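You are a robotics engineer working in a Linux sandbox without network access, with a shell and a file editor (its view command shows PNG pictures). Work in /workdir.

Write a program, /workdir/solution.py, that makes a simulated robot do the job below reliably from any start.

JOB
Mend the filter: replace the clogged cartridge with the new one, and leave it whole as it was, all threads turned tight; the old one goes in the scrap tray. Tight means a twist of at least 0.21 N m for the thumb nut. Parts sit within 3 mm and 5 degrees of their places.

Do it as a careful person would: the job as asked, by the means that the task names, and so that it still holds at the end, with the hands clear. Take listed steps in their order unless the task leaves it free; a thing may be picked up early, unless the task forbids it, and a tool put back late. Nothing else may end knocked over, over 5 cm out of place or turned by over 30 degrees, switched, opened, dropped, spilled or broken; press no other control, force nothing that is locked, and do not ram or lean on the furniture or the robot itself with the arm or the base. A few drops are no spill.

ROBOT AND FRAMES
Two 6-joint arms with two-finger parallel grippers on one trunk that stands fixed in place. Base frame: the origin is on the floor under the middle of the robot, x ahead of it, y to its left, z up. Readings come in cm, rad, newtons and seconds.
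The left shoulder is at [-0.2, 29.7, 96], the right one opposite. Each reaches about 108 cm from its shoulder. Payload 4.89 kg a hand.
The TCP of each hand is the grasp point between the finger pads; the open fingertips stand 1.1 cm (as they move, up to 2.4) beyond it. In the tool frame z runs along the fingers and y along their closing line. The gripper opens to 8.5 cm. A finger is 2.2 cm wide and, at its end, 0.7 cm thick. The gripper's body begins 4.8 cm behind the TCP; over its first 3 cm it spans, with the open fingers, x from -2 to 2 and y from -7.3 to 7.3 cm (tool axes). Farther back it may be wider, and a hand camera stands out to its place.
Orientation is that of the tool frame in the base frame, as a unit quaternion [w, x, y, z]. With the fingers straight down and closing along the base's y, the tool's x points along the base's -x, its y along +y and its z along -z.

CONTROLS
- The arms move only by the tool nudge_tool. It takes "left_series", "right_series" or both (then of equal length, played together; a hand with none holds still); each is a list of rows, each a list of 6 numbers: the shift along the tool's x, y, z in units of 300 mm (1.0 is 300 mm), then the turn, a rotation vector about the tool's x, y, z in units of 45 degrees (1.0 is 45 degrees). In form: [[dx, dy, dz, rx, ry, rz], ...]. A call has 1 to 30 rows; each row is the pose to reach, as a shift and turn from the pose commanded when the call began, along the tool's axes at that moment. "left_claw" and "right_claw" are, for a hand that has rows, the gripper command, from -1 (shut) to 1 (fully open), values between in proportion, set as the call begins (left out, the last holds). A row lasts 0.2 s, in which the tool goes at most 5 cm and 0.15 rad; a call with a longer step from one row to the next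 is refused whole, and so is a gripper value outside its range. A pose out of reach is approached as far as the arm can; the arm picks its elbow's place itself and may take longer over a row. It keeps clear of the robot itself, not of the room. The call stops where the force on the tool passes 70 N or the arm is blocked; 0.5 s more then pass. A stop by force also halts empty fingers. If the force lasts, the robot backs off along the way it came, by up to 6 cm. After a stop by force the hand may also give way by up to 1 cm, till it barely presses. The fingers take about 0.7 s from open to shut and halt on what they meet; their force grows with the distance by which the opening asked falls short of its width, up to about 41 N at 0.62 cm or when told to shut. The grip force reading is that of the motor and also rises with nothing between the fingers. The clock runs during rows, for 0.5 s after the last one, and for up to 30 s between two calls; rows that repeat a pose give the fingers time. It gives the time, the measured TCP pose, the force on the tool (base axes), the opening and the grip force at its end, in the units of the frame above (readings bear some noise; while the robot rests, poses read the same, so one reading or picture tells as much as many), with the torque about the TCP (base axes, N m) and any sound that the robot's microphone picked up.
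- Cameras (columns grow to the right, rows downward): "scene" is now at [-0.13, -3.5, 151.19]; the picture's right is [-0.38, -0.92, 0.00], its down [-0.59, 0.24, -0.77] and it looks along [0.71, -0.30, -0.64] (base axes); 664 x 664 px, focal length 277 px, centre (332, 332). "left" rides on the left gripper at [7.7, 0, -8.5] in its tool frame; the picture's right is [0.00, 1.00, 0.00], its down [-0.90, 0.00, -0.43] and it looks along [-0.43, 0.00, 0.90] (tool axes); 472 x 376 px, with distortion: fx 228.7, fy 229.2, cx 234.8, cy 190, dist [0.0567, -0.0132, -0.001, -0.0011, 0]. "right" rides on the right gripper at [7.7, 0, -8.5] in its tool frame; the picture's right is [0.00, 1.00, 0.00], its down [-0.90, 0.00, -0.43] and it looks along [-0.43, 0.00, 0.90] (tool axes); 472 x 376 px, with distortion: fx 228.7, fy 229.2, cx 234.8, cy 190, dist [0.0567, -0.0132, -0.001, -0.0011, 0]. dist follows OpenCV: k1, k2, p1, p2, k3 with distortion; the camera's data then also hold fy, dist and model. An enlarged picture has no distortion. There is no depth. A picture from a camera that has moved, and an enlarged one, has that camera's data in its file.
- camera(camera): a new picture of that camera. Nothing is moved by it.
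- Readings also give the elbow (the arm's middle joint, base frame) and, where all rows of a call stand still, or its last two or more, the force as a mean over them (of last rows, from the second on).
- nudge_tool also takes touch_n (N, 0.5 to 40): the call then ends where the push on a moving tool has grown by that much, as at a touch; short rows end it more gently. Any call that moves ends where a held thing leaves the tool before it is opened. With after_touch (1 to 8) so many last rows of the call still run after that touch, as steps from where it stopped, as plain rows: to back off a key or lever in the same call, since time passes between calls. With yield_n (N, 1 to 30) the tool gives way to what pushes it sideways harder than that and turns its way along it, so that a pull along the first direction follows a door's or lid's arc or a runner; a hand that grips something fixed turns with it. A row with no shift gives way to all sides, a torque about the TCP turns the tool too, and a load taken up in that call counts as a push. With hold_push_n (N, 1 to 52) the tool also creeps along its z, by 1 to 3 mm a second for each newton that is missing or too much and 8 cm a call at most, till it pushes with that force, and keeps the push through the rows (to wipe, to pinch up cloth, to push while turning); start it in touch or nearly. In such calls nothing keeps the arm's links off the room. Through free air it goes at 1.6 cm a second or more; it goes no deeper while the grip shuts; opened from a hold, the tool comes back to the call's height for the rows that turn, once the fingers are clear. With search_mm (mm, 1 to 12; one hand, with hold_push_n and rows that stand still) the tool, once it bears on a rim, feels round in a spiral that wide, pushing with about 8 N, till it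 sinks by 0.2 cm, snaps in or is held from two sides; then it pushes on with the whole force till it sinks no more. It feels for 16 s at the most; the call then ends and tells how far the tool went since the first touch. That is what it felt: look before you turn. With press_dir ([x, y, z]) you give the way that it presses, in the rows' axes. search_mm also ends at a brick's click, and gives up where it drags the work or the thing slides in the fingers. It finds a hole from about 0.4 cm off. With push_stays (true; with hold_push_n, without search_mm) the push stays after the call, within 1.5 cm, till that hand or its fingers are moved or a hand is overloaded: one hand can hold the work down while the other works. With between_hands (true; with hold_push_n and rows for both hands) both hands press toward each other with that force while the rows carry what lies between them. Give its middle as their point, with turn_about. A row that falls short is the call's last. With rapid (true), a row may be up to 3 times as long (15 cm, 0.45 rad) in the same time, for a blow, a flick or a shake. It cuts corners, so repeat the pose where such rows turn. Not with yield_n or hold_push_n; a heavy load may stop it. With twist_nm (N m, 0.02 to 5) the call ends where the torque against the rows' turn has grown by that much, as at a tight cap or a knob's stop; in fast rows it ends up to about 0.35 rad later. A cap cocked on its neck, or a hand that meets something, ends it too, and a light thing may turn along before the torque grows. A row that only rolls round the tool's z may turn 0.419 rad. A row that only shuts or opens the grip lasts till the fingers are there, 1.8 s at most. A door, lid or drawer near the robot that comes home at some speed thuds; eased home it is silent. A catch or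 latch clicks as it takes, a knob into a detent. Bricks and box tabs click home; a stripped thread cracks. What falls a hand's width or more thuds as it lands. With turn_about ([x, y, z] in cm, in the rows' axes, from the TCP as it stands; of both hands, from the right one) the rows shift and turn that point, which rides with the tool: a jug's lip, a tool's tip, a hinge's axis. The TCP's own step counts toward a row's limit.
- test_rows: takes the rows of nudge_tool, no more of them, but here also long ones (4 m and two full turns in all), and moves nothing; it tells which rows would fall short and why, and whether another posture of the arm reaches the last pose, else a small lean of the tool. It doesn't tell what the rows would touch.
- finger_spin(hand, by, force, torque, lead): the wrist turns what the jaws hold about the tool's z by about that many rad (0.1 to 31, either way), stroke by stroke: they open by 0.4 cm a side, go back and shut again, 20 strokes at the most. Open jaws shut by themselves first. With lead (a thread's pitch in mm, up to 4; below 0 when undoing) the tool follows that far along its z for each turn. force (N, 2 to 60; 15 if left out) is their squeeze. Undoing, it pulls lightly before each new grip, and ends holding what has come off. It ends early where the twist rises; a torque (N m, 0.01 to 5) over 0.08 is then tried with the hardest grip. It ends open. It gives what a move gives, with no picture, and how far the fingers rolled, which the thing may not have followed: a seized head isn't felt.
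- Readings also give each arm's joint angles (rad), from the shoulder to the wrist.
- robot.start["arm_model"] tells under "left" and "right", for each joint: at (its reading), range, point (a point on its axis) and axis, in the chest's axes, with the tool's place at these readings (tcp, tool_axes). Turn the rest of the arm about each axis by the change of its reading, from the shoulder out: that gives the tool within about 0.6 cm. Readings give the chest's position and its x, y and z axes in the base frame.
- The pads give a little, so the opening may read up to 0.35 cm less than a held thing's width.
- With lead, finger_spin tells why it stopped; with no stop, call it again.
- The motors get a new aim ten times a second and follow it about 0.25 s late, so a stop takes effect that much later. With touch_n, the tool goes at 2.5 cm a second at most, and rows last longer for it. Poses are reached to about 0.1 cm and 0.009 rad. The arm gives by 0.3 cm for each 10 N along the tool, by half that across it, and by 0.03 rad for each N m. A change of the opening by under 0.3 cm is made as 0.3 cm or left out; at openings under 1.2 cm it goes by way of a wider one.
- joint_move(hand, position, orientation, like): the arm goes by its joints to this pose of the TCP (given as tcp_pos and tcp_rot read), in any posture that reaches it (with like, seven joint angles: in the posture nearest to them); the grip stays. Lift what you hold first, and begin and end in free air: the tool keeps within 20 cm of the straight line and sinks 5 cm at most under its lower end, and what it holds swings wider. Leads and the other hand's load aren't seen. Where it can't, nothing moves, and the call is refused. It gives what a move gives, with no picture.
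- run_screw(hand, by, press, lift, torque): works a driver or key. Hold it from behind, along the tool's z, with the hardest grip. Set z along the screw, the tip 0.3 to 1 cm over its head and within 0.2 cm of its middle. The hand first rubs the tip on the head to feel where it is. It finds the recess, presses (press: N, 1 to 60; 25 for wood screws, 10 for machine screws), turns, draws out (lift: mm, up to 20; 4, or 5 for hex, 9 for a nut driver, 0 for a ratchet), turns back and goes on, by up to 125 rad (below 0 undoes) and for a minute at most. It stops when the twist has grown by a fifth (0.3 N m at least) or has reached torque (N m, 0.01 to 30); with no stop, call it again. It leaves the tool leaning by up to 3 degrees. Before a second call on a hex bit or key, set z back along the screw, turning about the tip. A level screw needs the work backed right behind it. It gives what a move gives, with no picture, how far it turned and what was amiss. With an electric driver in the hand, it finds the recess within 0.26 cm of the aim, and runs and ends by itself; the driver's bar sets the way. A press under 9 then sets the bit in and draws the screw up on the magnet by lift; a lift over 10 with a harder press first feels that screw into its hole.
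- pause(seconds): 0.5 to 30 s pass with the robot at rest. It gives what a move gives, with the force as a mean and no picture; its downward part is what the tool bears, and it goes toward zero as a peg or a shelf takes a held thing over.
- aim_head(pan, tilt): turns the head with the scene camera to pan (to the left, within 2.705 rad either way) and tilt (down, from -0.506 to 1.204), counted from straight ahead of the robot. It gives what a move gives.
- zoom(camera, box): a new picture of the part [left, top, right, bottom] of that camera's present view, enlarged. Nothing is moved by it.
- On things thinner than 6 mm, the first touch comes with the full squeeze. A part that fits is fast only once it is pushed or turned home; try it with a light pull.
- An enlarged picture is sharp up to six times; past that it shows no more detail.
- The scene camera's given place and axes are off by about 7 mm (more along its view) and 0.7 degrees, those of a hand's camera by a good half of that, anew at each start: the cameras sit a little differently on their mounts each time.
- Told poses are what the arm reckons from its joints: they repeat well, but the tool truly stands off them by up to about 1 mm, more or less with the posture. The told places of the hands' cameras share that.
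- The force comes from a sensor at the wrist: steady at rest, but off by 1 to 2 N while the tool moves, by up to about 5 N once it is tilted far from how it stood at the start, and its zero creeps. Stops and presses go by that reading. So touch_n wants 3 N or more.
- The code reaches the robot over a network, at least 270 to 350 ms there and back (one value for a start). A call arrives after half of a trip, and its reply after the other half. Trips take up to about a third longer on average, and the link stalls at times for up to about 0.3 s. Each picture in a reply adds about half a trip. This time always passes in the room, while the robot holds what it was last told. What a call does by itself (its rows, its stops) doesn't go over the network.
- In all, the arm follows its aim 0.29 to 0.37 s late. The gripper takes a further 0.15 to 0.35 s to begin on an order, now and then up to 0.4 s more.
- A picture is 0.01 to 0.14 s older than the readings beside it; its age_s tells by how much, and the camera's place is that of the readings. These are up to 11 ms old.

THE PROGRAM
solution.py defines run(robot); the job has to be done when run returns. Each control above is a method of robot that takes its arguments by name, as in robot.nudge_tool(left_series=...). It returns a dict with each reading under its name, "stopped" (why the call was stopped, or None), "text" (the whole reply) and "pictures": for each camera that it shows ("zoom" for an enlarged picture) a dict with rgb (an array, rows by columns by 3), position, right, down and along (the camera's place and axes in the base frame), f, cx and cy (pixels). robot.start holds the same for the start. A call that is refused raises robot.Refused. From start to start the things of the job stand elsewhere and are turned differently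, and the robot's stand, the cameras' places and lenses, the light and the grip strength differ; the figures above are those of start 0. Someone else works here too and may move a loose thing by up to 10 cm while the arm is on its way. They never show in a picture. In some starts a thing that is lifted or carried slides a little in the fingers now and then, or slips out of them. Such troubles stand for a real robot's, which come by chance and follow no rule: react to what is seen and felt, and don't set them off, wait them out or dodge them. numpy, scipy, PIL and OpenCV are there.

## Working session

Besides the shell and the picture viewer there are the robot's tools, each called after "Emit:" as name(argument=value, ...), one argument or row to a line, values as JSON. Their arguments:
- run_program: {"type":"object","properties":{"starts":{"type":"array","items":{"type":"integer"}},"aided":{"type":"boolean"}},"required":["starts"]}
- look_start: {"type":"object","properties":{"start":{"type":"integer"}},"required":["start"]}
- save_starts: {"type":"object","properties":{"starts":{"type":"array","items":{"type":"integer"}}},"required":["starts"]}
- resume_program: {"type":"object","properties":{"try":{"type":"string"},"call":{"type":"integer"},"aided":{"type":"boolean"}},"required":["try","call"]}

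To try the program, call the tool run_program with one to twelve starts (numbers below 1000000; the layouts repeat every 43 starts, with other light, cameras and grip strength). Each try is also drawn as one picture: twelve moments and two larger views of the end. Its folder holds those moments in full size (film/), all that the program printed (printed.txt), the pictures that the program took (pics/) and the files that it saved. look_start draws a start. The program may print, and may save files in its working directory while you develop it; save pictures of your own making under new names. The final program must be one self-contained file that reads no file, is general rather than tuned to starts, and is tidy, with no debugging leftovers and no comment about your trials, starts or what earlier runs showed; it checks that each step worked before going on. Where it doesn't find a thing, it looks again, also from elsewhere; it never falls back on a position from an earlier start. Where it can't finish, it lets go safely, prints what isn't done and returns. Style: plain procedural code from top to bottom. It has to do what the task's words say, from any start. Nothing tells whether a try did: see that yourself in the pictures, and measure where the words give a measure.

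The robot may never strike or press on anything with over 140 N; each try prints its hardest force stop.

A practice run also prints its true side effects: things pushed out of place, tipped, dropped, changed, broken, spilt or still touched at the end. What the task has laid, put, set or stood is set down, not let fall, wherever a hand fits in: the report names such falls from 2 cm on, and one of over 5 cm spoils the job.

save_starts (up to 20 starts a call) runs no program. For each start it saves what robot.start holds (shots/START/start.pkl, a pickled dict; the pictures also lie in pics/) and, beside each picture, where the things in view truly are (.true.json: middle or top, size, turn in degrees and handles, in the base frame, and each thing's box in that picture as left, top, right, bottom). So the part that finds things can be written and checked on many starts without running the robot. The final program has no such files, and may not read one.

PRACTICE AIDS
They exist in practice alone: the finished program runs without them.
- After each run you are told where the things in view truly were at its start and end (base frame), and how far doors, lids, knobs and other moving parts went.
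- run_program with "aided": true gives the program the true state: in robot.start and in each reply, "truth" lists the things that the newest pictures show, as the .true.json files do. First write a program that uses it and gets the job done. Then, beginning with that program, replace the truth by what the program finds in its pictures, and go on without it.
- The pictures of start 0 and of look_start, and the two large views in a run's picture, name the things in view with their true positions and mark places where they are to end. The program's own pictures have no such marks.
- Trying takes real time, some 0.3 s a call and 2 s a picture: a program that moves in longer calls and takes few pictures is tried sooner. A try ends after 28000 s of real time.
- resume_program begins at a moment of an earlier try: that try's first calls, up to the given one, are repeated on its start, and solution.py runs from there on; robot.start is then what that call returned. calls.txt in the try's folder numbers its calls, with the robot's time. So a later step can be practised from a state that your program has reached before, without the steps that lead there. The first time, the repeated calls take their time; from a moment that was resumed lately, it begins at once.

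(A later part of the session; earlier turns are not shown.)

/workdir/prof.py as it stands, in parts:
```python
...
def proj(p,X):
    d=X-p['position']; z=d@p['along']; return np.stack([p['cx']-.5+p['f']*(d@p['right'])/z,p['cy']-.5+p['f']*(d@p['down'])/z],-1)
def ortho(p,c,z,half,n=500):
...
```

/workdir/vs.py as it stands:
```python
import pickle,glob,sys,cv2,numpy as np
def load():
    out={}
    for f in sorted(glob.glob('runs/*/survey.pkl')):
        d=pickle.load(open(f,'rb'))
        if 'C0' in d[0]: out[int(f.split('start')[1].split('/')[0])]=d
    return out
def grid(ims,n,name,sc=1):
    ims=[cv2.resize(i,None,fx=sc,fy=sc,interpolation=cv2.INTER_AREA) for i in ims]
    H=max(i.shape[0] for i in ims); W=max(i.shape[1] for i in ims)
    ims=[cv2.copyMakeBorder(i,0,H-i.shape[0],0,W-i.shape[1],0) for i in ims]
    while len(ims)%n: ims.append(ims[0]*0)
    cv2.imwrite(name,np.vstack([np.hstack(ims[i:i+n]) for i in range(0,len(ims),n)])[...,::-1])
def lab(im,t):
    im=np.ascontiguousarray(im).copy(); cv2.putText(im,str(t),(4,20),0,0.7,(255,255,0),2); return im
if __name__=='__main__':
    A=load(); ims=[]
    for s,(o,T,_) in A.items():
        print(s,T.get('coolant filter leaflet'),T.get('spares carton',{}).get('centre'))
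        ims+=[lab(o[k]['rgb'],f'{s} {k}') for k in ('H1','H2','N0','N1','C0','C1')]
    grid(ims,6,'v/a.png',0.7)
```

```bash
mkdir -p /workdir/src && cd /workdir && cat > src/a_head.py <<'EOF'
"""Replaces the clogged cartridge of the coolant filter. Lengths are in cm, angles in rad."""
from types import SimpleNamespace as Record

import cv2
import numpy as np
from scipy.optimize import least_squares
from scipy.spatial.transform import Rotation

UP = np.array([0.0, 0.0, 1.0])
DOWN = np.diag([-1.0, 1.0, -1.0])

# Every part is round. Its pose is the middle of its top face and its axis. Solids are
# (radius, lower z, upper z) and rims are (radius, z), with z counted from the top face.
# seat is the height of that face over the bench when the part is in the filter, and the
# pads take hold of the part at hold below it.
CARTRIDGE = dict(height=6.6, width=4.8, hold=1.1, seat=10.6,
                 solids=[(2.33, -6.6, 0), (2.4, -0.45, -0.06), (2.4, -6.54, -6.15)],
                 rims=[(2.34, 0), (2.4, -0.06), (2.4, -0.45), (1.16, 0),
                       (2.34, -6.6), (2.4, -6.54), (2.4, -6.15), (1.16, -6.6)])
PARTS = {
    'thumb nut': Record(colour='brass', height=1.8, width=3.2, hold=0.6, seat=15.9, two_sided=False,
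                        solids=[(1.53, -1.2, 0), (1.6, -1.2, -0.07), (0.85, -1.8, -1.2)],
                        rims=[(1.53, 0), (1.6, -0.07), (0.52, 0), (1.58, -1.2), (0.85, -1.8)]),
    'bowl': Record(colour='blue', height=10.1, width=3.2, hold=0.4, seat=14.1, two_sided=False,
                   solids=[(1.53, -1.5, 0), (1.6, -1.5, -0.07), (3.13, -2.0, -1.5), (3.2, -10.1, -1.57)],
                   rims=[(1.53, 0), (1.6, -0.07), (0.53, 0), (3.13, -1.5), (3.2, -1.57), (3.2, -2.0), (3.2, -10.1)]),
    'seal ring': Record(colour='red', height=1.4, width=3.8, hold=0.4, seat=12.0, two_sided=True,
                        solids=[(1.83, -1.4, 0), (1.9, -1.33, -0.07)],
                        rims=[(1.83, 0), (1.9, -0.07), (0.53, 0), (1.9, -1.33), (1.83, -1.4), (0.53, -1.4)]),
    'old cartridge': Record(colour='dark', two_sided=True, **CARTRIDGE),
    'new cartridge': Record(colour='white', two_sided=True, **CARTRIDGE),
}
# The bare base, with z counted from the bench.
BASE = Record(solids=[(4.05, 0, 4.0), (0.4, 4.0, 15.15)], rims=[(4.05, 4.7), (3.35, 4.7), (0.27, 15.3)])
ROD_TOP = 15.3
PITCH = 0.125
TRAY_SIZE = np.array([13.0, 11.0, 3.5])
BOARD_SIZE = np.array([10.0, 10.0, 1.2])
LEAFLET_SIZE = np.array([19.3, 42.0, 26.5])

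S = Record()


class Trouble(Exception):
    """A step could not be done."""


# ---------------------------------------------------------------- geometry

def unit(v):
    return v / np.linalg.norm(v)


def turn(vector):
    return Rotation.from_rotvec(vector).as_matrix()


def angle_between(a, b):
    return np.arctan2(np.linalg.norm(np.cross(a, b)), a @ b)


def swing(a, b):
    """The shortest rotation that takes the direction a to the direction b."""
    normal = np.cross(a, b)
    if np.linalg.norm(normal) < 1e-9:
        return np.eye(3) if a @ b > 0 else turn(np.pi * unit(np.cross(a, [0.6, 0.8, 0.1])))
    return turn(unit(normal) * angle_between(a, b))


def heading(angle):
    return np.array([np.cos(angle), np.sin(angle), 0.0])


def circle(radius, z, count):
    angles = np.arange(count) * 2 * np.pi / count
    return np.stack([radius * np.cos(angles), radius * np.sin(angles), np.full(count, z)], 1)


def outline(shape):
    """Points whose convex hull is the shape."""
    return np.vstack([circle(r, z, 24) for r, low, high in shape.solids for z in (low, high)])


def placed(points, top, axis):
    return points @ swing(UP, axis).T + top


def box_corners(size, x, y, yaw):
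    corners = np.array([[i, j, k] for i in (-0.5, 0.5) for j in (-0.5, 0.5) for k in (0, 1)]) * size
    return corners @ turn(yaw * UP).T + [x, y, S.bench]


def filter_shape(stack):
    """The base with these parts on it, as one shape with z counted from the bench."""
    solids, rims = list(BASE.solids), list(BASE.rims)
    for name in stack:
        part = PARTS[name]
        solids += [(r, low + part.seat, high + part.seat) for r, low, high in part.solids]
        rims += [(r, z + part.seat) for r, z in part.rims]
    return Record(solids=solids, rims=rims)


EOF
cat > src/c_edges.py <<'EOF'
# ---------------------------------------------------------------- pictures

def make_view(picture):
    """A picture with its camera, and its colours as the logarithms of red/green, blue/green and green."""
    light = np.log(cv2.GaussianBlur(picture['rgb'].astype(np.float32), (0, 0), 0.8) + 8)
    tones = np.dstack([light[..., 0] - light[..., 1], light[..., 2] - light[..., 1], light[..., 1]])
    view = Record(tones=tones, f=picture['f'], middle=np.array([picture['cx'], picture['cy']]) - 0.5,
                  told_eye=np.array(picture['position'], float),
                  told_axes=np.array([picture['right'], picture['down'], picture['along']], float),
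                  blind=np.zeros(tones.shape[:2], np.uint8))
    correct_view(view, S.mount)
    return view


def correct_view(view, mount):
    view.eye = view.told_eye + mount[:3] @ view.told_axes
    view.axes = turn(mount[3:]) @ view.told_axes


def project(view, points):
    seen = (points - view.eye) @ view.axes.T
    return view.f * seen[..., :2] / np.maximum(seen[..., 2:], 0.5) + view.middle


def back_project(view, pixels, z):
    rays = np.concatenate([(pixels - view.middle) / view.f, np.ones(pixels.shape[:-1] + (1,))], -1) @ view.axes
    return view.eye + rays * ((z - view.eye[2]) / np.minimum(rays[..., 2:], -0.05))


def sample(image, pixels, outside=0.0):
    flat = pixels.reshape(-1, pixels.shape[-2], 2).astype(np.float32)
    values = cv2.remap(image, flat, None, cv2.INTER_LINEAR, borderValue=[outside] * 4)
    return values.reshape(pixels.shape[:-1] + image.shape[2:])


def paint(mask, view, points):
    """Fills the picture of the convex hull of the points."""
    pixels = np.clip(project(view, points), -5000, 5000).round().astype(np.int32)
    cv2.fillConvexPoly(mask, cv2.convexHull(pixels), 1)


def is_clear(view, pixels):
    return sample(view.blind, pixels, 1) == 0


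# ---------------------------------------------------------------- fitting round things to edges

def visible_rims(view, shape, top, axis):
    """Points on the rims that this view shows, with their tangents, in the base frame."""
    points = np.vstack([circle(r, z, int(20 + 16 * r)) for r, z in shape.rims])
    frame = swing(UP, axis)
    rays = (view.eye - top) @ frame - points
    rise = np.where(np.abs(rays[:, 2]) < 1e-6, 1e-6, rays[:, 2])
    nearest = -np.sum(points[:, :2] * rays[:, :2], 1) / np.sum(rays[:, :2] ** 2, 1)
    hidden = np.zeros(len(points), bool)
    for radius, low, high in shape.solids:
        ends = (np.array([[low + 0.01], [high - 0.01]]) - points[:, 2]) / rise
        enter, leave = np.maximum(ends.min(0), 0), ends.max(0)
        closest = points[:, :2] + np.clip(nearest, enter, leave)[:, None] * rays[:, :2]
        hidden |= (enter < leave) & (np.linalg.norm(closest, axis=1) < radius - 0.01)
    tangents = np.cross(UP, points)
    tangents /= np.linalg.norm(tangents, axis=1, keepdims=True)
    points, tangents = points @ frame.T + top, tangents @ frame.T
    keep = ~hidden & is_clear(view, project(view, points))
    return points[keep], tangents[keep]


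def image_normals(view, points, tangents):
    pixels = project(view, points)
    along = project(view, points + 0.01 * tangents) - pixels
    along /= np.linalg.norm(along, axis=-1, keepdims=True) + 1e-9
    return pixels, along[..., ::-1] * [-1, 1]


def edge_strength(change):
    """How surely a change of tones from one pixel to the next is an edge, from 0 to 1."""
    power = np.sum(change ** 2, -1)
    return power / (power + 0.03 ** 2)


def nearest_edges(view, pixels, normals, reach):
    """The offset along each normal to the best edge within about that many pixels, and its strength."""
    span = int(2.5 * reach) + 3
    offsets = np.arange(-span, span + 1.0)
    lines = pixels[:, None] + offsets[:, None] * normals[:, None]
    sideways = (normals[:, ::-1] * [1, -1])[:, None]
    profile = np.mean([sample(view.tones, lines + k * sideways) for k in (-3, -1.5, 0, 1.5, 3)], 0)
    change = (profile[:, 2:] - profile[:, :-2]) / 2
    size = np.linalg.norm(change, axis=2)
    before, here, after = size[:, :-2], size[:, 1:-1], size[:, 2:]
    peaks = (here >= before) & (here > after) & is_clear(view, lines[:, 2:-2])
    places = offsets[2:-2] + 0.5 * (after - before) / np.maximum(2 * here - before - after, 1e-9)
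    strength = edge_strength(change[:, 1:-1]) * peaks
    best = np.argmax(strength * np.exp(-0.5 * np.minimum((places / reach) ** 2, 50)), 1)
    rows = np.arange(len(pixels))
    return np.where(peaks[rows, best], places[rows, best], 0), strength[rows, best]


def fit_rims(views, shape, top, axis, slack, reach=0.15):
    """Moves the shape until its rims lie on edges of the pictures.

    slack tells how far the first guess may be off: three shifts and three turns, in the base frame.
    Returns the pose and the share of the visible rims that then lies on an edge.
    """
    moved, share = np.zeros(6), 0.0
    stiffness = np.diag(1 / np.asarray(slack, float) ** 2)
    for width in np.geomspace(reach, 0.025, 9):
        normal, pull, matches = stiffness.copy(), -stiffness @ moved, []
        for view in views:
            points, tangents = visible_rims(view, shape, top, axis)
            if len(points) < 12:
                continue
            pixels, normals = image_normals(view, points, tangents)
            scale = view.f / np.median((points - view.eye) @ view.axes[2])
            pixel_reach = max(width * scale, 0.8)
            offsets, strength = nearest_edges(view, pixels, normals, pixel_reach)
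            slopes = np.stack([np.sum((project(view, points + 0.01 * e) - pixels) * normals, 1) / 0.01
                               for e in np.eye(3)], 1)
            slopes = np.hstack([slopes, np.cross(points - top, slopes)])
            trust = strength * np.exp(-0.5 * (offsets / (1.5 * pixel_reach)) ** 2)
            weights = trust / (0.1 * scale) ** 2
            normal += slopes.T @ (slopes * weights[:, None])
            pull += slopes.T @ (weights * offsets)
            matches.append(trust)
        if not matches:
            return top, axis, 0.0
        step = np.linalg.solve(normal, pull)
        moved += step
        top, axis = top + step[:3], turn(step[3:]) @ axis
        share = np.concatenate(matches).mean()
    return top, axis, share


def best_shift(views, shape, top, axis, shifts):
    """Of these shifts of the shape, the one that lays its rims on the most edges."""
    totals = np.zeros(len(shifts))
    for view in views:
        points, tangents = visible_rims(view, shape, top, axis)
        if len(points) < 12:
            continue
        points, tangents = points[::2], tangents[::2]
        normals = image_normals(view, points, tangents)[1]
        blur = max(1.0, 0.06 * view.f / np.linalg.norm(points.mean(0) - view.eye))
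        smooth = cv2.GaussianBlur(view.tones, (0, 0), blur)
        pixels = project(view, points + shifts[:, None])
        change = (sample(smooth, pixels + normals) - sample(smooth, pixels - normals)) * blur / 4
        totals += np.sum(edge_strength(change) * is_clear(view, pixels + 2 * normals)
                         * is_clear(view, pixels - 2 * normals), 1)
    return shifts[np.argmax(totals)]


def grid(first, second, reach, step):
    """Shifts along two directions."""
    values = np.arange(-reach, reach + step / 2, step)
    return (values[:, None, None] * first + values[:, None] * second).reshape(-1, 3)


EOF
cat > off.py <<'EOF'
# offline helpers
import glob,pickle,cv2,numpy as np,json,types,sys
M=types.ModuleType('M')
exec(''.join(open(f).read() for f in sorted(glob.glob('/workdir/src/*.py'))),M.__dict__)
globals().update({k:v for k,v in M.__dict__.items() if not k.startswith('__')})
from vs import load, lab
from vs import grid as mont
np.set_printoptions(precision=2,suppress=True,linewidth=200)
S.mount=np.zeros(6); S.bench=74.0
def und(p):
    if 'dist' not in p: return p
    K=np.array([[p['f'],0,p['cx']],[0,p['fy'],p['cy']],[0,0,1]]); K2=K.copy(); K2[1,1]=p['f']
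    q=dict(p); q['rgb']=cv2.undistort(p['rgb'],K,np.array(p['dist']),None,K2); del q['dist']; return q
def mk(p):
    p=und(p); v=make_view(p); v.rgb=p['rgb']; return v
def file_view(f):
    p=json.load(open(f+'.json')); p['rgb']=cv2.imread(f+'.png')[...,::-1].copy(); return mk(p)
def draw(v,shape,top,axis,sc=2,im=None,col=(0,255,0)):
    if im is None: im=cv2.resize(v.rgb,None,fx=sc,fy=sc,interpolation=cv2.INTER_CUBIC)
    for u in project(v,visible_rims(v,shape,top,axis)[0]):
        cv2.circle(im,tuple(int(round(((x+.5)*sc-.5)*16)) for x in u),14,col,-1,cv2.LINE_AA,4)
    return im
EOF
cat > t1.py <<'EOF'
from off import *
import time
A=load(); ims=[]
X,Y,Z=np.eye(3)
shape=filter_shape(['old cartridge','seal ring','bowl','thumb nut'])
for s in list(A)[:6]:
    o,T,_=A[s]; F=np.array(T['thumb nut']['centre']);F[2]=74
    for k in ('N0','N1','N2'):
        v=mk(o[k]); t=time.time()
        top=F+best_shift([v],shape,F,UP,grid(X,Y,1.5,0.08))
        top2,ax,sh=fit_rims([v],shape,top,UP,[1,1,1,.005,.005,.005])
        print(s,k,top-F,top2-F,ax,'%.2f'%sh,'%.2fs'%(time.time()-t))
        if len(ims)<6: ims.append(draw(v,shape,top2,ax,1.4))
mont(ims,3,'v/a.png')
EOF
python t1.py
```

```text
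46 N0 [-0.3   0.26  0.  ] [-0.42  0.31  0.37] [-0.   -0.01  1.  ] 0.66 0.15s
46 N1 [0.02 0.58 0.  ] [0.1  0.7  0.37] [-0.  0.  1.] 0.80 0.10s
46 N2 [-0.3  0.1  0. ] [-0.47  0.14  0.4 ] [-0. -0.  1.] 0.78 0.09s
67 N0 [-0.14  0.02  0.  ] [ 0.04 -0.05 -0.25] [-0.    0.01  1.  ] 0.66 0.12s
67 N1 [0.18 0.26 0.  ] [ 0.09  0.07 -0.33] [0. 0. 1.] 0.78 0.09s
67 N2 [-0.14  0.1   0.  ] [ 0.04  0.1  -0.32] [-0.  0.  1.] 0.78 0.09s
82 N0 [-0.3   0.18  0.  ] [-0.06  0.14 -0.49] [ 0. -0.  1.] 0.68 0.12s
82 N1 [0.26 0.34 0.  ] [ 0.15 -0.09 -0.65] [0. 0. 1.] 0.78 0.09s
82 N2 [-0.22  0.1   0.  ] [ 0.18  0.13 -0.65] [-0.  0.  1.] 0.82 0.09s
85 N0 [-1.02  0.34  0.  ] [-0.8   0.34 -0.27] [-0. -0.  1.] 0.69 0.12s
85 N1 [0.34 0.9  0.  ] [ 0.35  0.71 -0.35] [-0.  0.  1.] 0.79 0.09s
85 N2 [-0.94  0.26  0.  ] [-0.79  0.28 -0.3 ] [-0. -0.  1.] 0.82 0.08s
43 N0 [0.18 0.02 0.  ] [-0.26  0.06  0.8 ] [ 0. -0.  1.] 0.64 0.11s
43 N1 [-0.14 -0.14  0.  ] [-0.02  0.24  0.66] [-0.  0.  1.] 0.78 0.09s
43 N2 [0.26 0.02 0.  ] [-0.14 -0.02  0.68] [-0. -0.  1.] 0.79 0.09s
44 N0 [0.02 0.18 0.  ] [-0.15  0.23  0.51] [-0. -0.  1.] 0.64 0.11s
44 N1 [0.02 0.1  0.  ] [0.06 0.29 0.38] [-0.  0.  1.] 0.78 0.09s
44 N2 [0.02 0.1  0.  ] [-0.2   0.14  0.42] [-0. -0.  1.] 0.78 0.08s
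```

View /workdir/v/a.png

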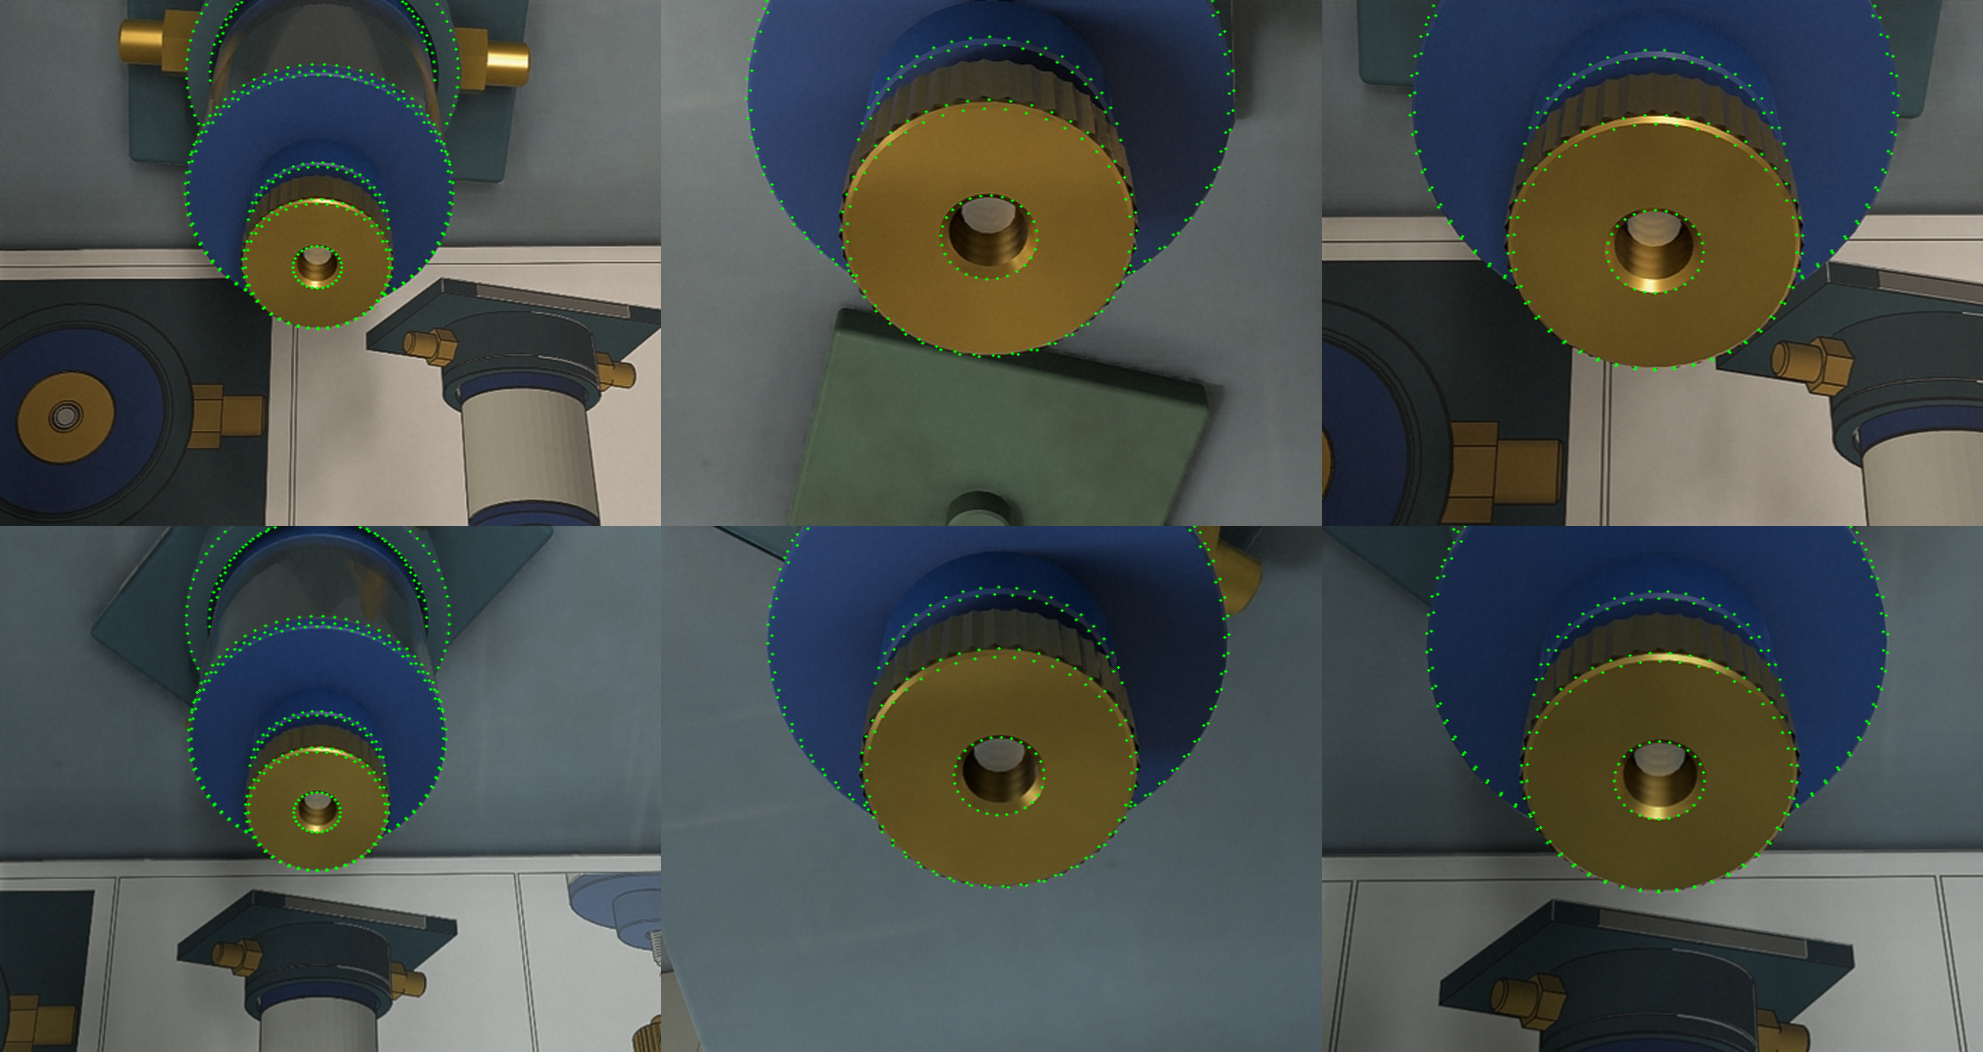

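```bash
cd /workdir && cat > src/d_cal.py <<'EOF'
def fit_mount(views, shape, foot):
    """Finds how the camera sits on its mount, and where the filter stands, from views all round it."""
    marks = [foot + best_shift([v], shape, foot, UP, grid(*np.eye(3)[:2], 1.6, 0.08)) for v in views]
    mount, lift = S.mount, 15 * UP
    for reach in (0.2, 0.08):
        fits = [fit_rims([v], shape, mark, UP, [1, 1, 1, 0.004, 0.004, 0.004], reach) for v, mark in zip(views, marks)]
        if min(share for _, _, share in fits) < 0.45:
            return None
        sights = [v.axes @ (top + 15 * axis - v.eye) for v, (top, axis, _) in zip(views, fits)]

        def misfit(x):
            errors = [x[:3] / 0.5, x[3:6] / 0.008]
            for view, sight in zip(views, sights):
                correct_view(view, x[:6])
                gap = view.axes @ (np.append(x[6:], foot[2]) + lift - view.eye) - sight
                errors.append((gap - 0.6 * unit(sight) * (gap @ unit(sight))) / 0.03)
            return np.concatenate(errors)

        result = least_squares(misfit, np.append(mount, foot[:2]))
        if np.abs(misfit(result.x)[6:]).max() > 5:
            return None
        mount, foot = result.x[:6], np.append(result.x[6:], foot[2])
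        marks = [foot] * len(views)
    return mount, foot


EOF
cat >> off.py <<'EOF'
def rimres(v,shape,top,axis,acc):
    # radial residual of each rim, near and far side
    for r,z in shape.rims:
        sh=Record(solids=shape.solids,rims=[(r,z)])
        p,t=visible_rims(v,sh,top,axis)
        if len(p)<3: continue
        u,n=image_normals(v,p,t); sc=v.f/np.median((p-v.eye)@v.axes[2])
        o,st=nearest_edges(v,u,n,max(0.05*sc,1.5))
        rad=np.cross(t,axis)
        dr=np.sum((project(v,p+.01*rad)-u)*n,1)/.01; dz=np.sum((project(v,p+.01*axis)-u)*n,1)/.01
        side=np.sum(rad*unit(v.eye-top-axis*((v.eye-top)@axis)),1)
        for i in range(len(p)): acc.setdefault((r,round(z,2)),[]).append((o[i]/dr[i],st[i],side[i],dz[i]/dr[i]))
def report(acc):
    for k,a in acc.items():
        a=np.array(a); s='%-14s n%5d '%(k,len(a))
        for nm,m in (('near',a[:,2]>.5),('side',abs(a[:,2])<=.5),('far',a[:,2]<-.5)):
            g=m&(a[:,1]>.3)
            s+='| %s '%nm+('%3d%% %+.3f(%.3f) dz%+.1f'%(100*g.sum()/m.sum(),np.median(a[g,0]),np.median(abs(a[g,0]-np.median(a[g,0]))),np.median(a[g,3])) if g.sum()>2 else ' '*24)
        print(s)
EOF
cat > t1.py <<'EOF'
from off import *
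import time
A=load(); ims=[]
shape=filter_shape(['old cartridge','seal ring','bowl','thumb nut'])
acc={}; CAL={}; E=[]
for s in A:
    o,T,_=A[s]; F=np.array(T['thumb nut']['centre']);F[2]=74
    S.mount=np.zeros(6)
    vs=[mk(o[k]) for k in ('N0','N1','N2','N3')]
    r=fit_mount(vs,shape,F+[.2,-.2,0])
    if r is None: print(s,'fail'); continue
    m,f=r; CAL[s]=m
    d=np.array([fit_rims([v],shape,f,UP,[1,1,1,.004,.004,.004],.08)[0]-f for v in vs]); E.append(np.r_[(f-F)[:2],d.ravel()])
    if len(E)<9: print(s,m[:3],np.degrees(m[3:]),f-F,d.ravel())
    for v in vs: rimres(v,shape,f,UP,acc)
print(np.mean(E,0),np.std(E,0),np.abs(E).max(0),sep='\n')
report(acc)
pickle.dump(CAL,open('cal.pkl','wb'))
EOF
python t1.py
```

```text
46 [0.18 0.32 0.6 ] [-0.01  0.43 -0.03] [0.04 0.18 0.  ] [-0.03  0.05  0.09 -0.   -0.03 -0.05  0.03 -0.   -0.01  0.01  0.05 -0.02]
67 [-0.17  0.22 -0.28] [-0.15 -0.36  0.04] [0.06 0.05 0.  ] [ 0.02 -0.05 -0.01 -0.02 -0.01 -0.    0.02  0.    0.01  0.    0.02 -0.  ]
82 [-0.11  0.07 -0.6 ] [ 0.38 -0.06  0.02] [0.07 0.05 0.  ] [-0.04  0.01  0.07  0.01 -0.04 -0.03  0.02 -0.   -0.02 -0.01  0.06 -0.04]
85 [-0.2   0.85  0.03] [-0.03  0.18 -0.04] [-0.04  0.02  0.  ] [ 0.    0.01  0.04 -0.   -0.02 -0.03  0.02  0.    0.02 -0.01  0.03 -0.03]
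43 [ 0.16 -0.11  0.73] [ 0.06  0.21 -0.01] [0.04 0.05 0.  ] [-0.06  0.03  0.12 -0.02 -0.03 -0.04  0.04  0.02 -0.01 -0.01  0.03 -0.06]
44 [0.08 0.11 0.48] [-0.28  0.32 -0.01] [0.   0.11 0.  ] [-0.01 -0.    0.07 -0.02 -0.04 -0.05  0.02 -0.   -0.    0.02  0.03 -0.01]
45 [-0.06  0.06  0.36] [-0.1  -0.19  0.02] [-0.02  0.05  0.  ] [-0.03 -0.02  0.09 -0.02 -0.03 -0.05  0.04 -0.01  0.02  0.    0.04 -0.04]
47 [-0.52  0.36  0.22] [ 0.02 -0.15  0.02] [-0.03 -0.03  0.  ] [-0.04  0.02  0.07 -0.   -0.03 -0.03  0.03  0.01 -0.01 -0.01  0.03 -0.03]
[-0.01  0.01 -0.01 -0.    0.05 -0.   -0.03 -0.02  0.02 -0.   -0.    0.    0.04 -0.02]
[0.05 0.06 0.02 0.02 0.03 0.01 0.01 0.02 0.01 0.01 0.02 0.01 0.01 0.02]
[0.16 0.18 0.06 0.05 0.12 0.03 0.05 0.05 0.04 0.03 0.04 0.03 0.06 0.06]
(4.05, 4.7)    n 1310 | near  91% +0.024(0.029) dz-0.1| side  96% +0.034(0.023) dz+0.1| far                         
(3.35, 4.7)    n  998 | near  96% +0.005(0.013) dz-0.2| side 100% +0.033(0.019) dz+0.0| far                         
(1.53, 14.1)   n 2553 | near 100% +0.000(0.005) dz-0.4| side 100% -0.013(0.018) dz-0.1| far                         
(1.6, 14.03)   n 3052 | near 100% -0.012(0.008) dz-0.4| side  99% -0.007(0.019) dz-0.1| far                         
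(3.13, 12.6)   n 5761 | near  98% +0.026(0.045) dz-0.3| side  99% +0.040(0.008) dz+0.2| far 100% +0.046(0.010) dz+0.5
(3.2, 12.53)   n 5826 | near  99% -0.021(0.031) dz-0.3| side 100% -0.015(0.012) dz+0.2| far 100% +0.013(0.011) dz+0.5
(3.2, 12.1)    n 1715 | near 100% -0.051(0.013) dz-0.3| side 100% -0.036(0.017) dz-0.0| far                         
(3.2, 4.0)     n  744 | near  96% +0.002(0.042) dz-0.2| side 100% -0.029(0.028) dz-0.0| far                         
(1.53, 15.9)   n 6160 | near  98% +0.016(0.011) dz-0.4| side 100% +0.048(0.019) dz+0.1| far 100% -0.010(0.012) dz+0.6
(1.6, 15.83)   n 6300 | near 100% -0.003(0.008) dz-0.4| side 100% -0.008(0.008) dz+0.1| far 100% -0.035(0.009) dz+0.6
(0.52, 15.9)   n 3920 | near 100% +0.001(0.014) dz-0.5| side  94% +0.007(0.008) dz+0.0| far  94% -0.004(0.008) dz+0.6
```

```bash
cd /workdir && cat >> off.py <<'EOF'
def scan(items,r=None,z=None,rng=None,sector='near'):
    # mean edge strength along a path in the profile plane
    out=[]
    for v,top,axis in items:
        e=unit(v.eye-top-axis*((v.eye-top)@axis)); s=np.cross(axis,e)
        angs={'near':np.linspace(-.6,.6,25),'side':np.r_[np.linspace(1.3,1.9,12),-np.linspace(1.3,1.9,12)],'far':np.linspace(2.5,3.8,25)}[sector]
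        d=np.cos(angs)[:,None]*e+np.sin(angs)[:,None]*s
        R=rng if r is None else np.full(len(rng),r); Z=rng if z is None else np.full(len(rng),z)
        P=top+d[:,None]*R[:,None]+Z[:,None]*axis
        t=sample(v.tones,project(v,P))
        out.append(np.linalg.norm(np.diff(t,axis=1),axis=2).mean(0))
    g=np.mean(out,0); mid=(rng[1:]+rng[:-1])/2
    print(sector,'r',r,'z',z,[(round(float(mid[i]),2),round(float(g[i])*100,1)) for i in range(1,len(g)-1) if g[i]>g[i-1] and g[i]>=g[i+1] and g[i]>1.3*np.median(g)])
EOF
cat > t2.py <<'EOF'
from off import *
A=load(); CAL=pickle.load(open('cal.pkl','rb'))
shape=filter_shape(['old cartridge','seal ring','bowl','thumb nut'])
it=[];it0=[];ct=[]
for s in A:
    o,T,_=A[s]; F=np.array(T['thumb nut']['centre']);F[2]=74
    S.mount=CAL[s]
    vs=[mk(o[k]) for k in ('N0','N1','N2','N3')]
    f=fit_rims(vs,shape,F,UP,[1,1,.01,.001,.001,.001])[0]
    it+=[(v,f,UP) for v in vs[1:]]; it0+=[(vs[0],f,UP)]
    c=T['new cartridge']
    if c['tilt']==0:
        vs=[mk(o[k]) for k in ('C0','C1')]
        t,a,sh=fit_rims(vs,PARTS['new cartridge'],np.array(c['centre'])+3.3*UP,UP,[1,1,1,.001,.001,.001])
        print(s,t-c['centre'],sh); ct+=[(v,t,a) for v in vs]
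ar=np.arange
scan(it,r=1.58,rng=ar(13.5,16.1,.01))
scan(it,r=1.6,rng=ar(12,14.5,.01))
for sec in ('near','side','far'): scan(it,z=15.9,rng=ar(.2,1.8,.01),sector=sec)
scan(it0,r=3.2,rng=ar(3,13.2,.02))
for z in (12.4,12.5,12.6,12.7):
  for sec in ('near','side'): scan(it0+it,z=z,rng=ar(2.8,3.5,.01),sector=sec)
for z in (4.5,4.6,4.7,4.8):
  for sec in ('near','side'): scan(it0,z=z,rng=ar(3,4.5,.02),sector=sec)
print('cart')
scan(ct,r=2.4,rng=ar(-7,.3,.02))
for sec in ('near','side','far'): scan(ct,z=0,rng=ar(.7,2.7,.01),sector=sec)
EOF
python t2.py
```

```text
43 [0.12 0.05 3.17] 0.5537105775030136
44 [0.13 0.05 3.19] 0.5451430001414659
47 [-0.01  0.02  3.22] 0.6018987690350619
48 [ 0.02 -0.02  3.22] 0.6779187972071385
53 [ 0.04 -0.04  3.19] 0.6087489053808334
55 [ 0.08 -0.07  3.17] 0.5710019575302943
72 [0.09 0.01 3.24] 0.6519982292715399
73 [ 0.04 -0.    3.24] 0.6517336761844303
74 [ 0.05 -0.09  3.21] 0.5795590674441192
near r 1.58 z None [(14.01, 3.8), (14.22, 4.8), (14.68, 6.4), (15.79, 8.2), (15.97, 3.3)]
near r 1.6 z None [(12.3, 1.4), (12.79, 2.1), (14.06, 3.8), (14.27, 4.6)]
near r None z 15.9 [(0.51, 20.8), (1.55, 7.2), (1.63, 18.0), (1.78, 1.6)]
side r None z 15.9 [(0.3, 5.1), (0.41, 19.5), (0.54, 4.3), (1.59, 20.2), (1.74, 1.4), (1.76, 1.4)]
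far r None z 15.9 [(0.22, 2.0), (0.35, 11.7), (0.52, 6.3), (1.52, 11.2), (1.67, 0.9), (1.73, 0.8), (1.77, 0.7)]
near r 3.2 z None [(3.27, 1.7), (3.31, 1.8), (3.41, 1.5), (3.51, 1.6), (3.57, 1.4), (3.81, 2.0), (3.99, 2.3), (4.05, 2.7), (4.11, 3.1), (4.15, 3.1), (4.21, 3.0), (4.29, 2.7), (4.33, 2.7), (4.45, 2.2), (4.55, 2.8), (4.59, 2.8), (4.65, 3.2), (4.73, 3.4), (4.79, 3.7), (4.89, 3.1), (5.01, 2.8), (5.13, 2.8), (5.29, 3.9), (5.35, 3.8), (5.53, 4.4), (5.57, 4.3), (5.67, 3.6), (5.79, 2.7), (5.89, 2.7), (5.93, 2.7), (6.11, 1.4), (6.17, 1.5), (6.41, 2.2), (6.57, 1.5), (6.63, 1.5), (6.79, 1.4), (7.27, 1.5), (12.25, 3.5), (12.65, 2.6), (12.89, 2.6)]
near r None z 12.4 [(3.01, 0.9), (3.1, 0.9), (3.25, 1.2)]
side r None z 12.4 [(3.21, 8.0)]
near r None z 12.5 [(2.83, 0.8), (3.05, 0.9), (3.13, 0.9), (3.29, 1.2)]
side r None z 12.5 [(3.19, 9.5)]
near r None z 12.6 [(2.87, 0.8), (3.08, 0.9), (3.17, 0.9), (3.32, 1.1)]
side r None z 12.6 [(3.17, 10.5)]
near r None z 12.7 [(2.84, 0.8), (2.91, 0.8), (3.12, 0.9), (3.21, 0.9), (3.36, 1.1)]
side r None z 12.7 [(3.14, 10.3)]
near r None z 4.5 [(3.13, 10.9), (3.29, 10.0), (3.45, 5.6), (3.53, 5.3), (3.59, 4.9)]
side r None z 4.5 [(3.21, 6.5), (3.41, 8.1), (4.11, 5.8)]
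near r None z 4.6 [(3.13, 10.9), (3.33, 10.6), (3.49, 5.4), (3.57, 5.6), (3.63, 4.9)]
side r None z 4.6 [(3.21, 6.6), (3.41, 8.1), (4.09, 6.1)]
near r None z 4.7 [(3.17, 11.0), (3.35, 10.4), (3.53, 5.3), (3.61, 5.5), (3.67, 4.8)]
side r None z 4.7 [(3.21, 6.7), (3.41, 7.9), (4.09, 6.1)]
near r None z 4.8 [(3.05, 12.1), (3.21, 11.2), (3.39, 10.7), (3.53, 4.9), (3.57, 5.0), (3.63, 5.3)]
side r None z 4.8 [(3.21, 6.7), (3.39, 7.9), (4.07, 6.2)]
cart
near r 2.4 z None [(-6.55, 1.8), (-6.49, 1.9), (-6.45, 1.8), (-6.05, 1.1), (-5.81, 1.7), (-5.77, 1.7), (-5.73, 1.7), (-5.19, 0.6), (-5.05, 0.5), (-0.51, 2.7), (-0.15, 1.4)]
near r None z 0 [(0.86, 1.3), (0.89, 1.3), (1.11, 17.3), (2.54, 4.7)]
side r None z 0 [(0.83, 0.9), (1.08, 5.2), (2.4, 7.2), (2.58, 0.4), (2.67, 0.4)]
far r None z 0 [(0.85, 2.1), (1.03, 5.5), (1.17, 0.9), (2.36, 5.4)]
```

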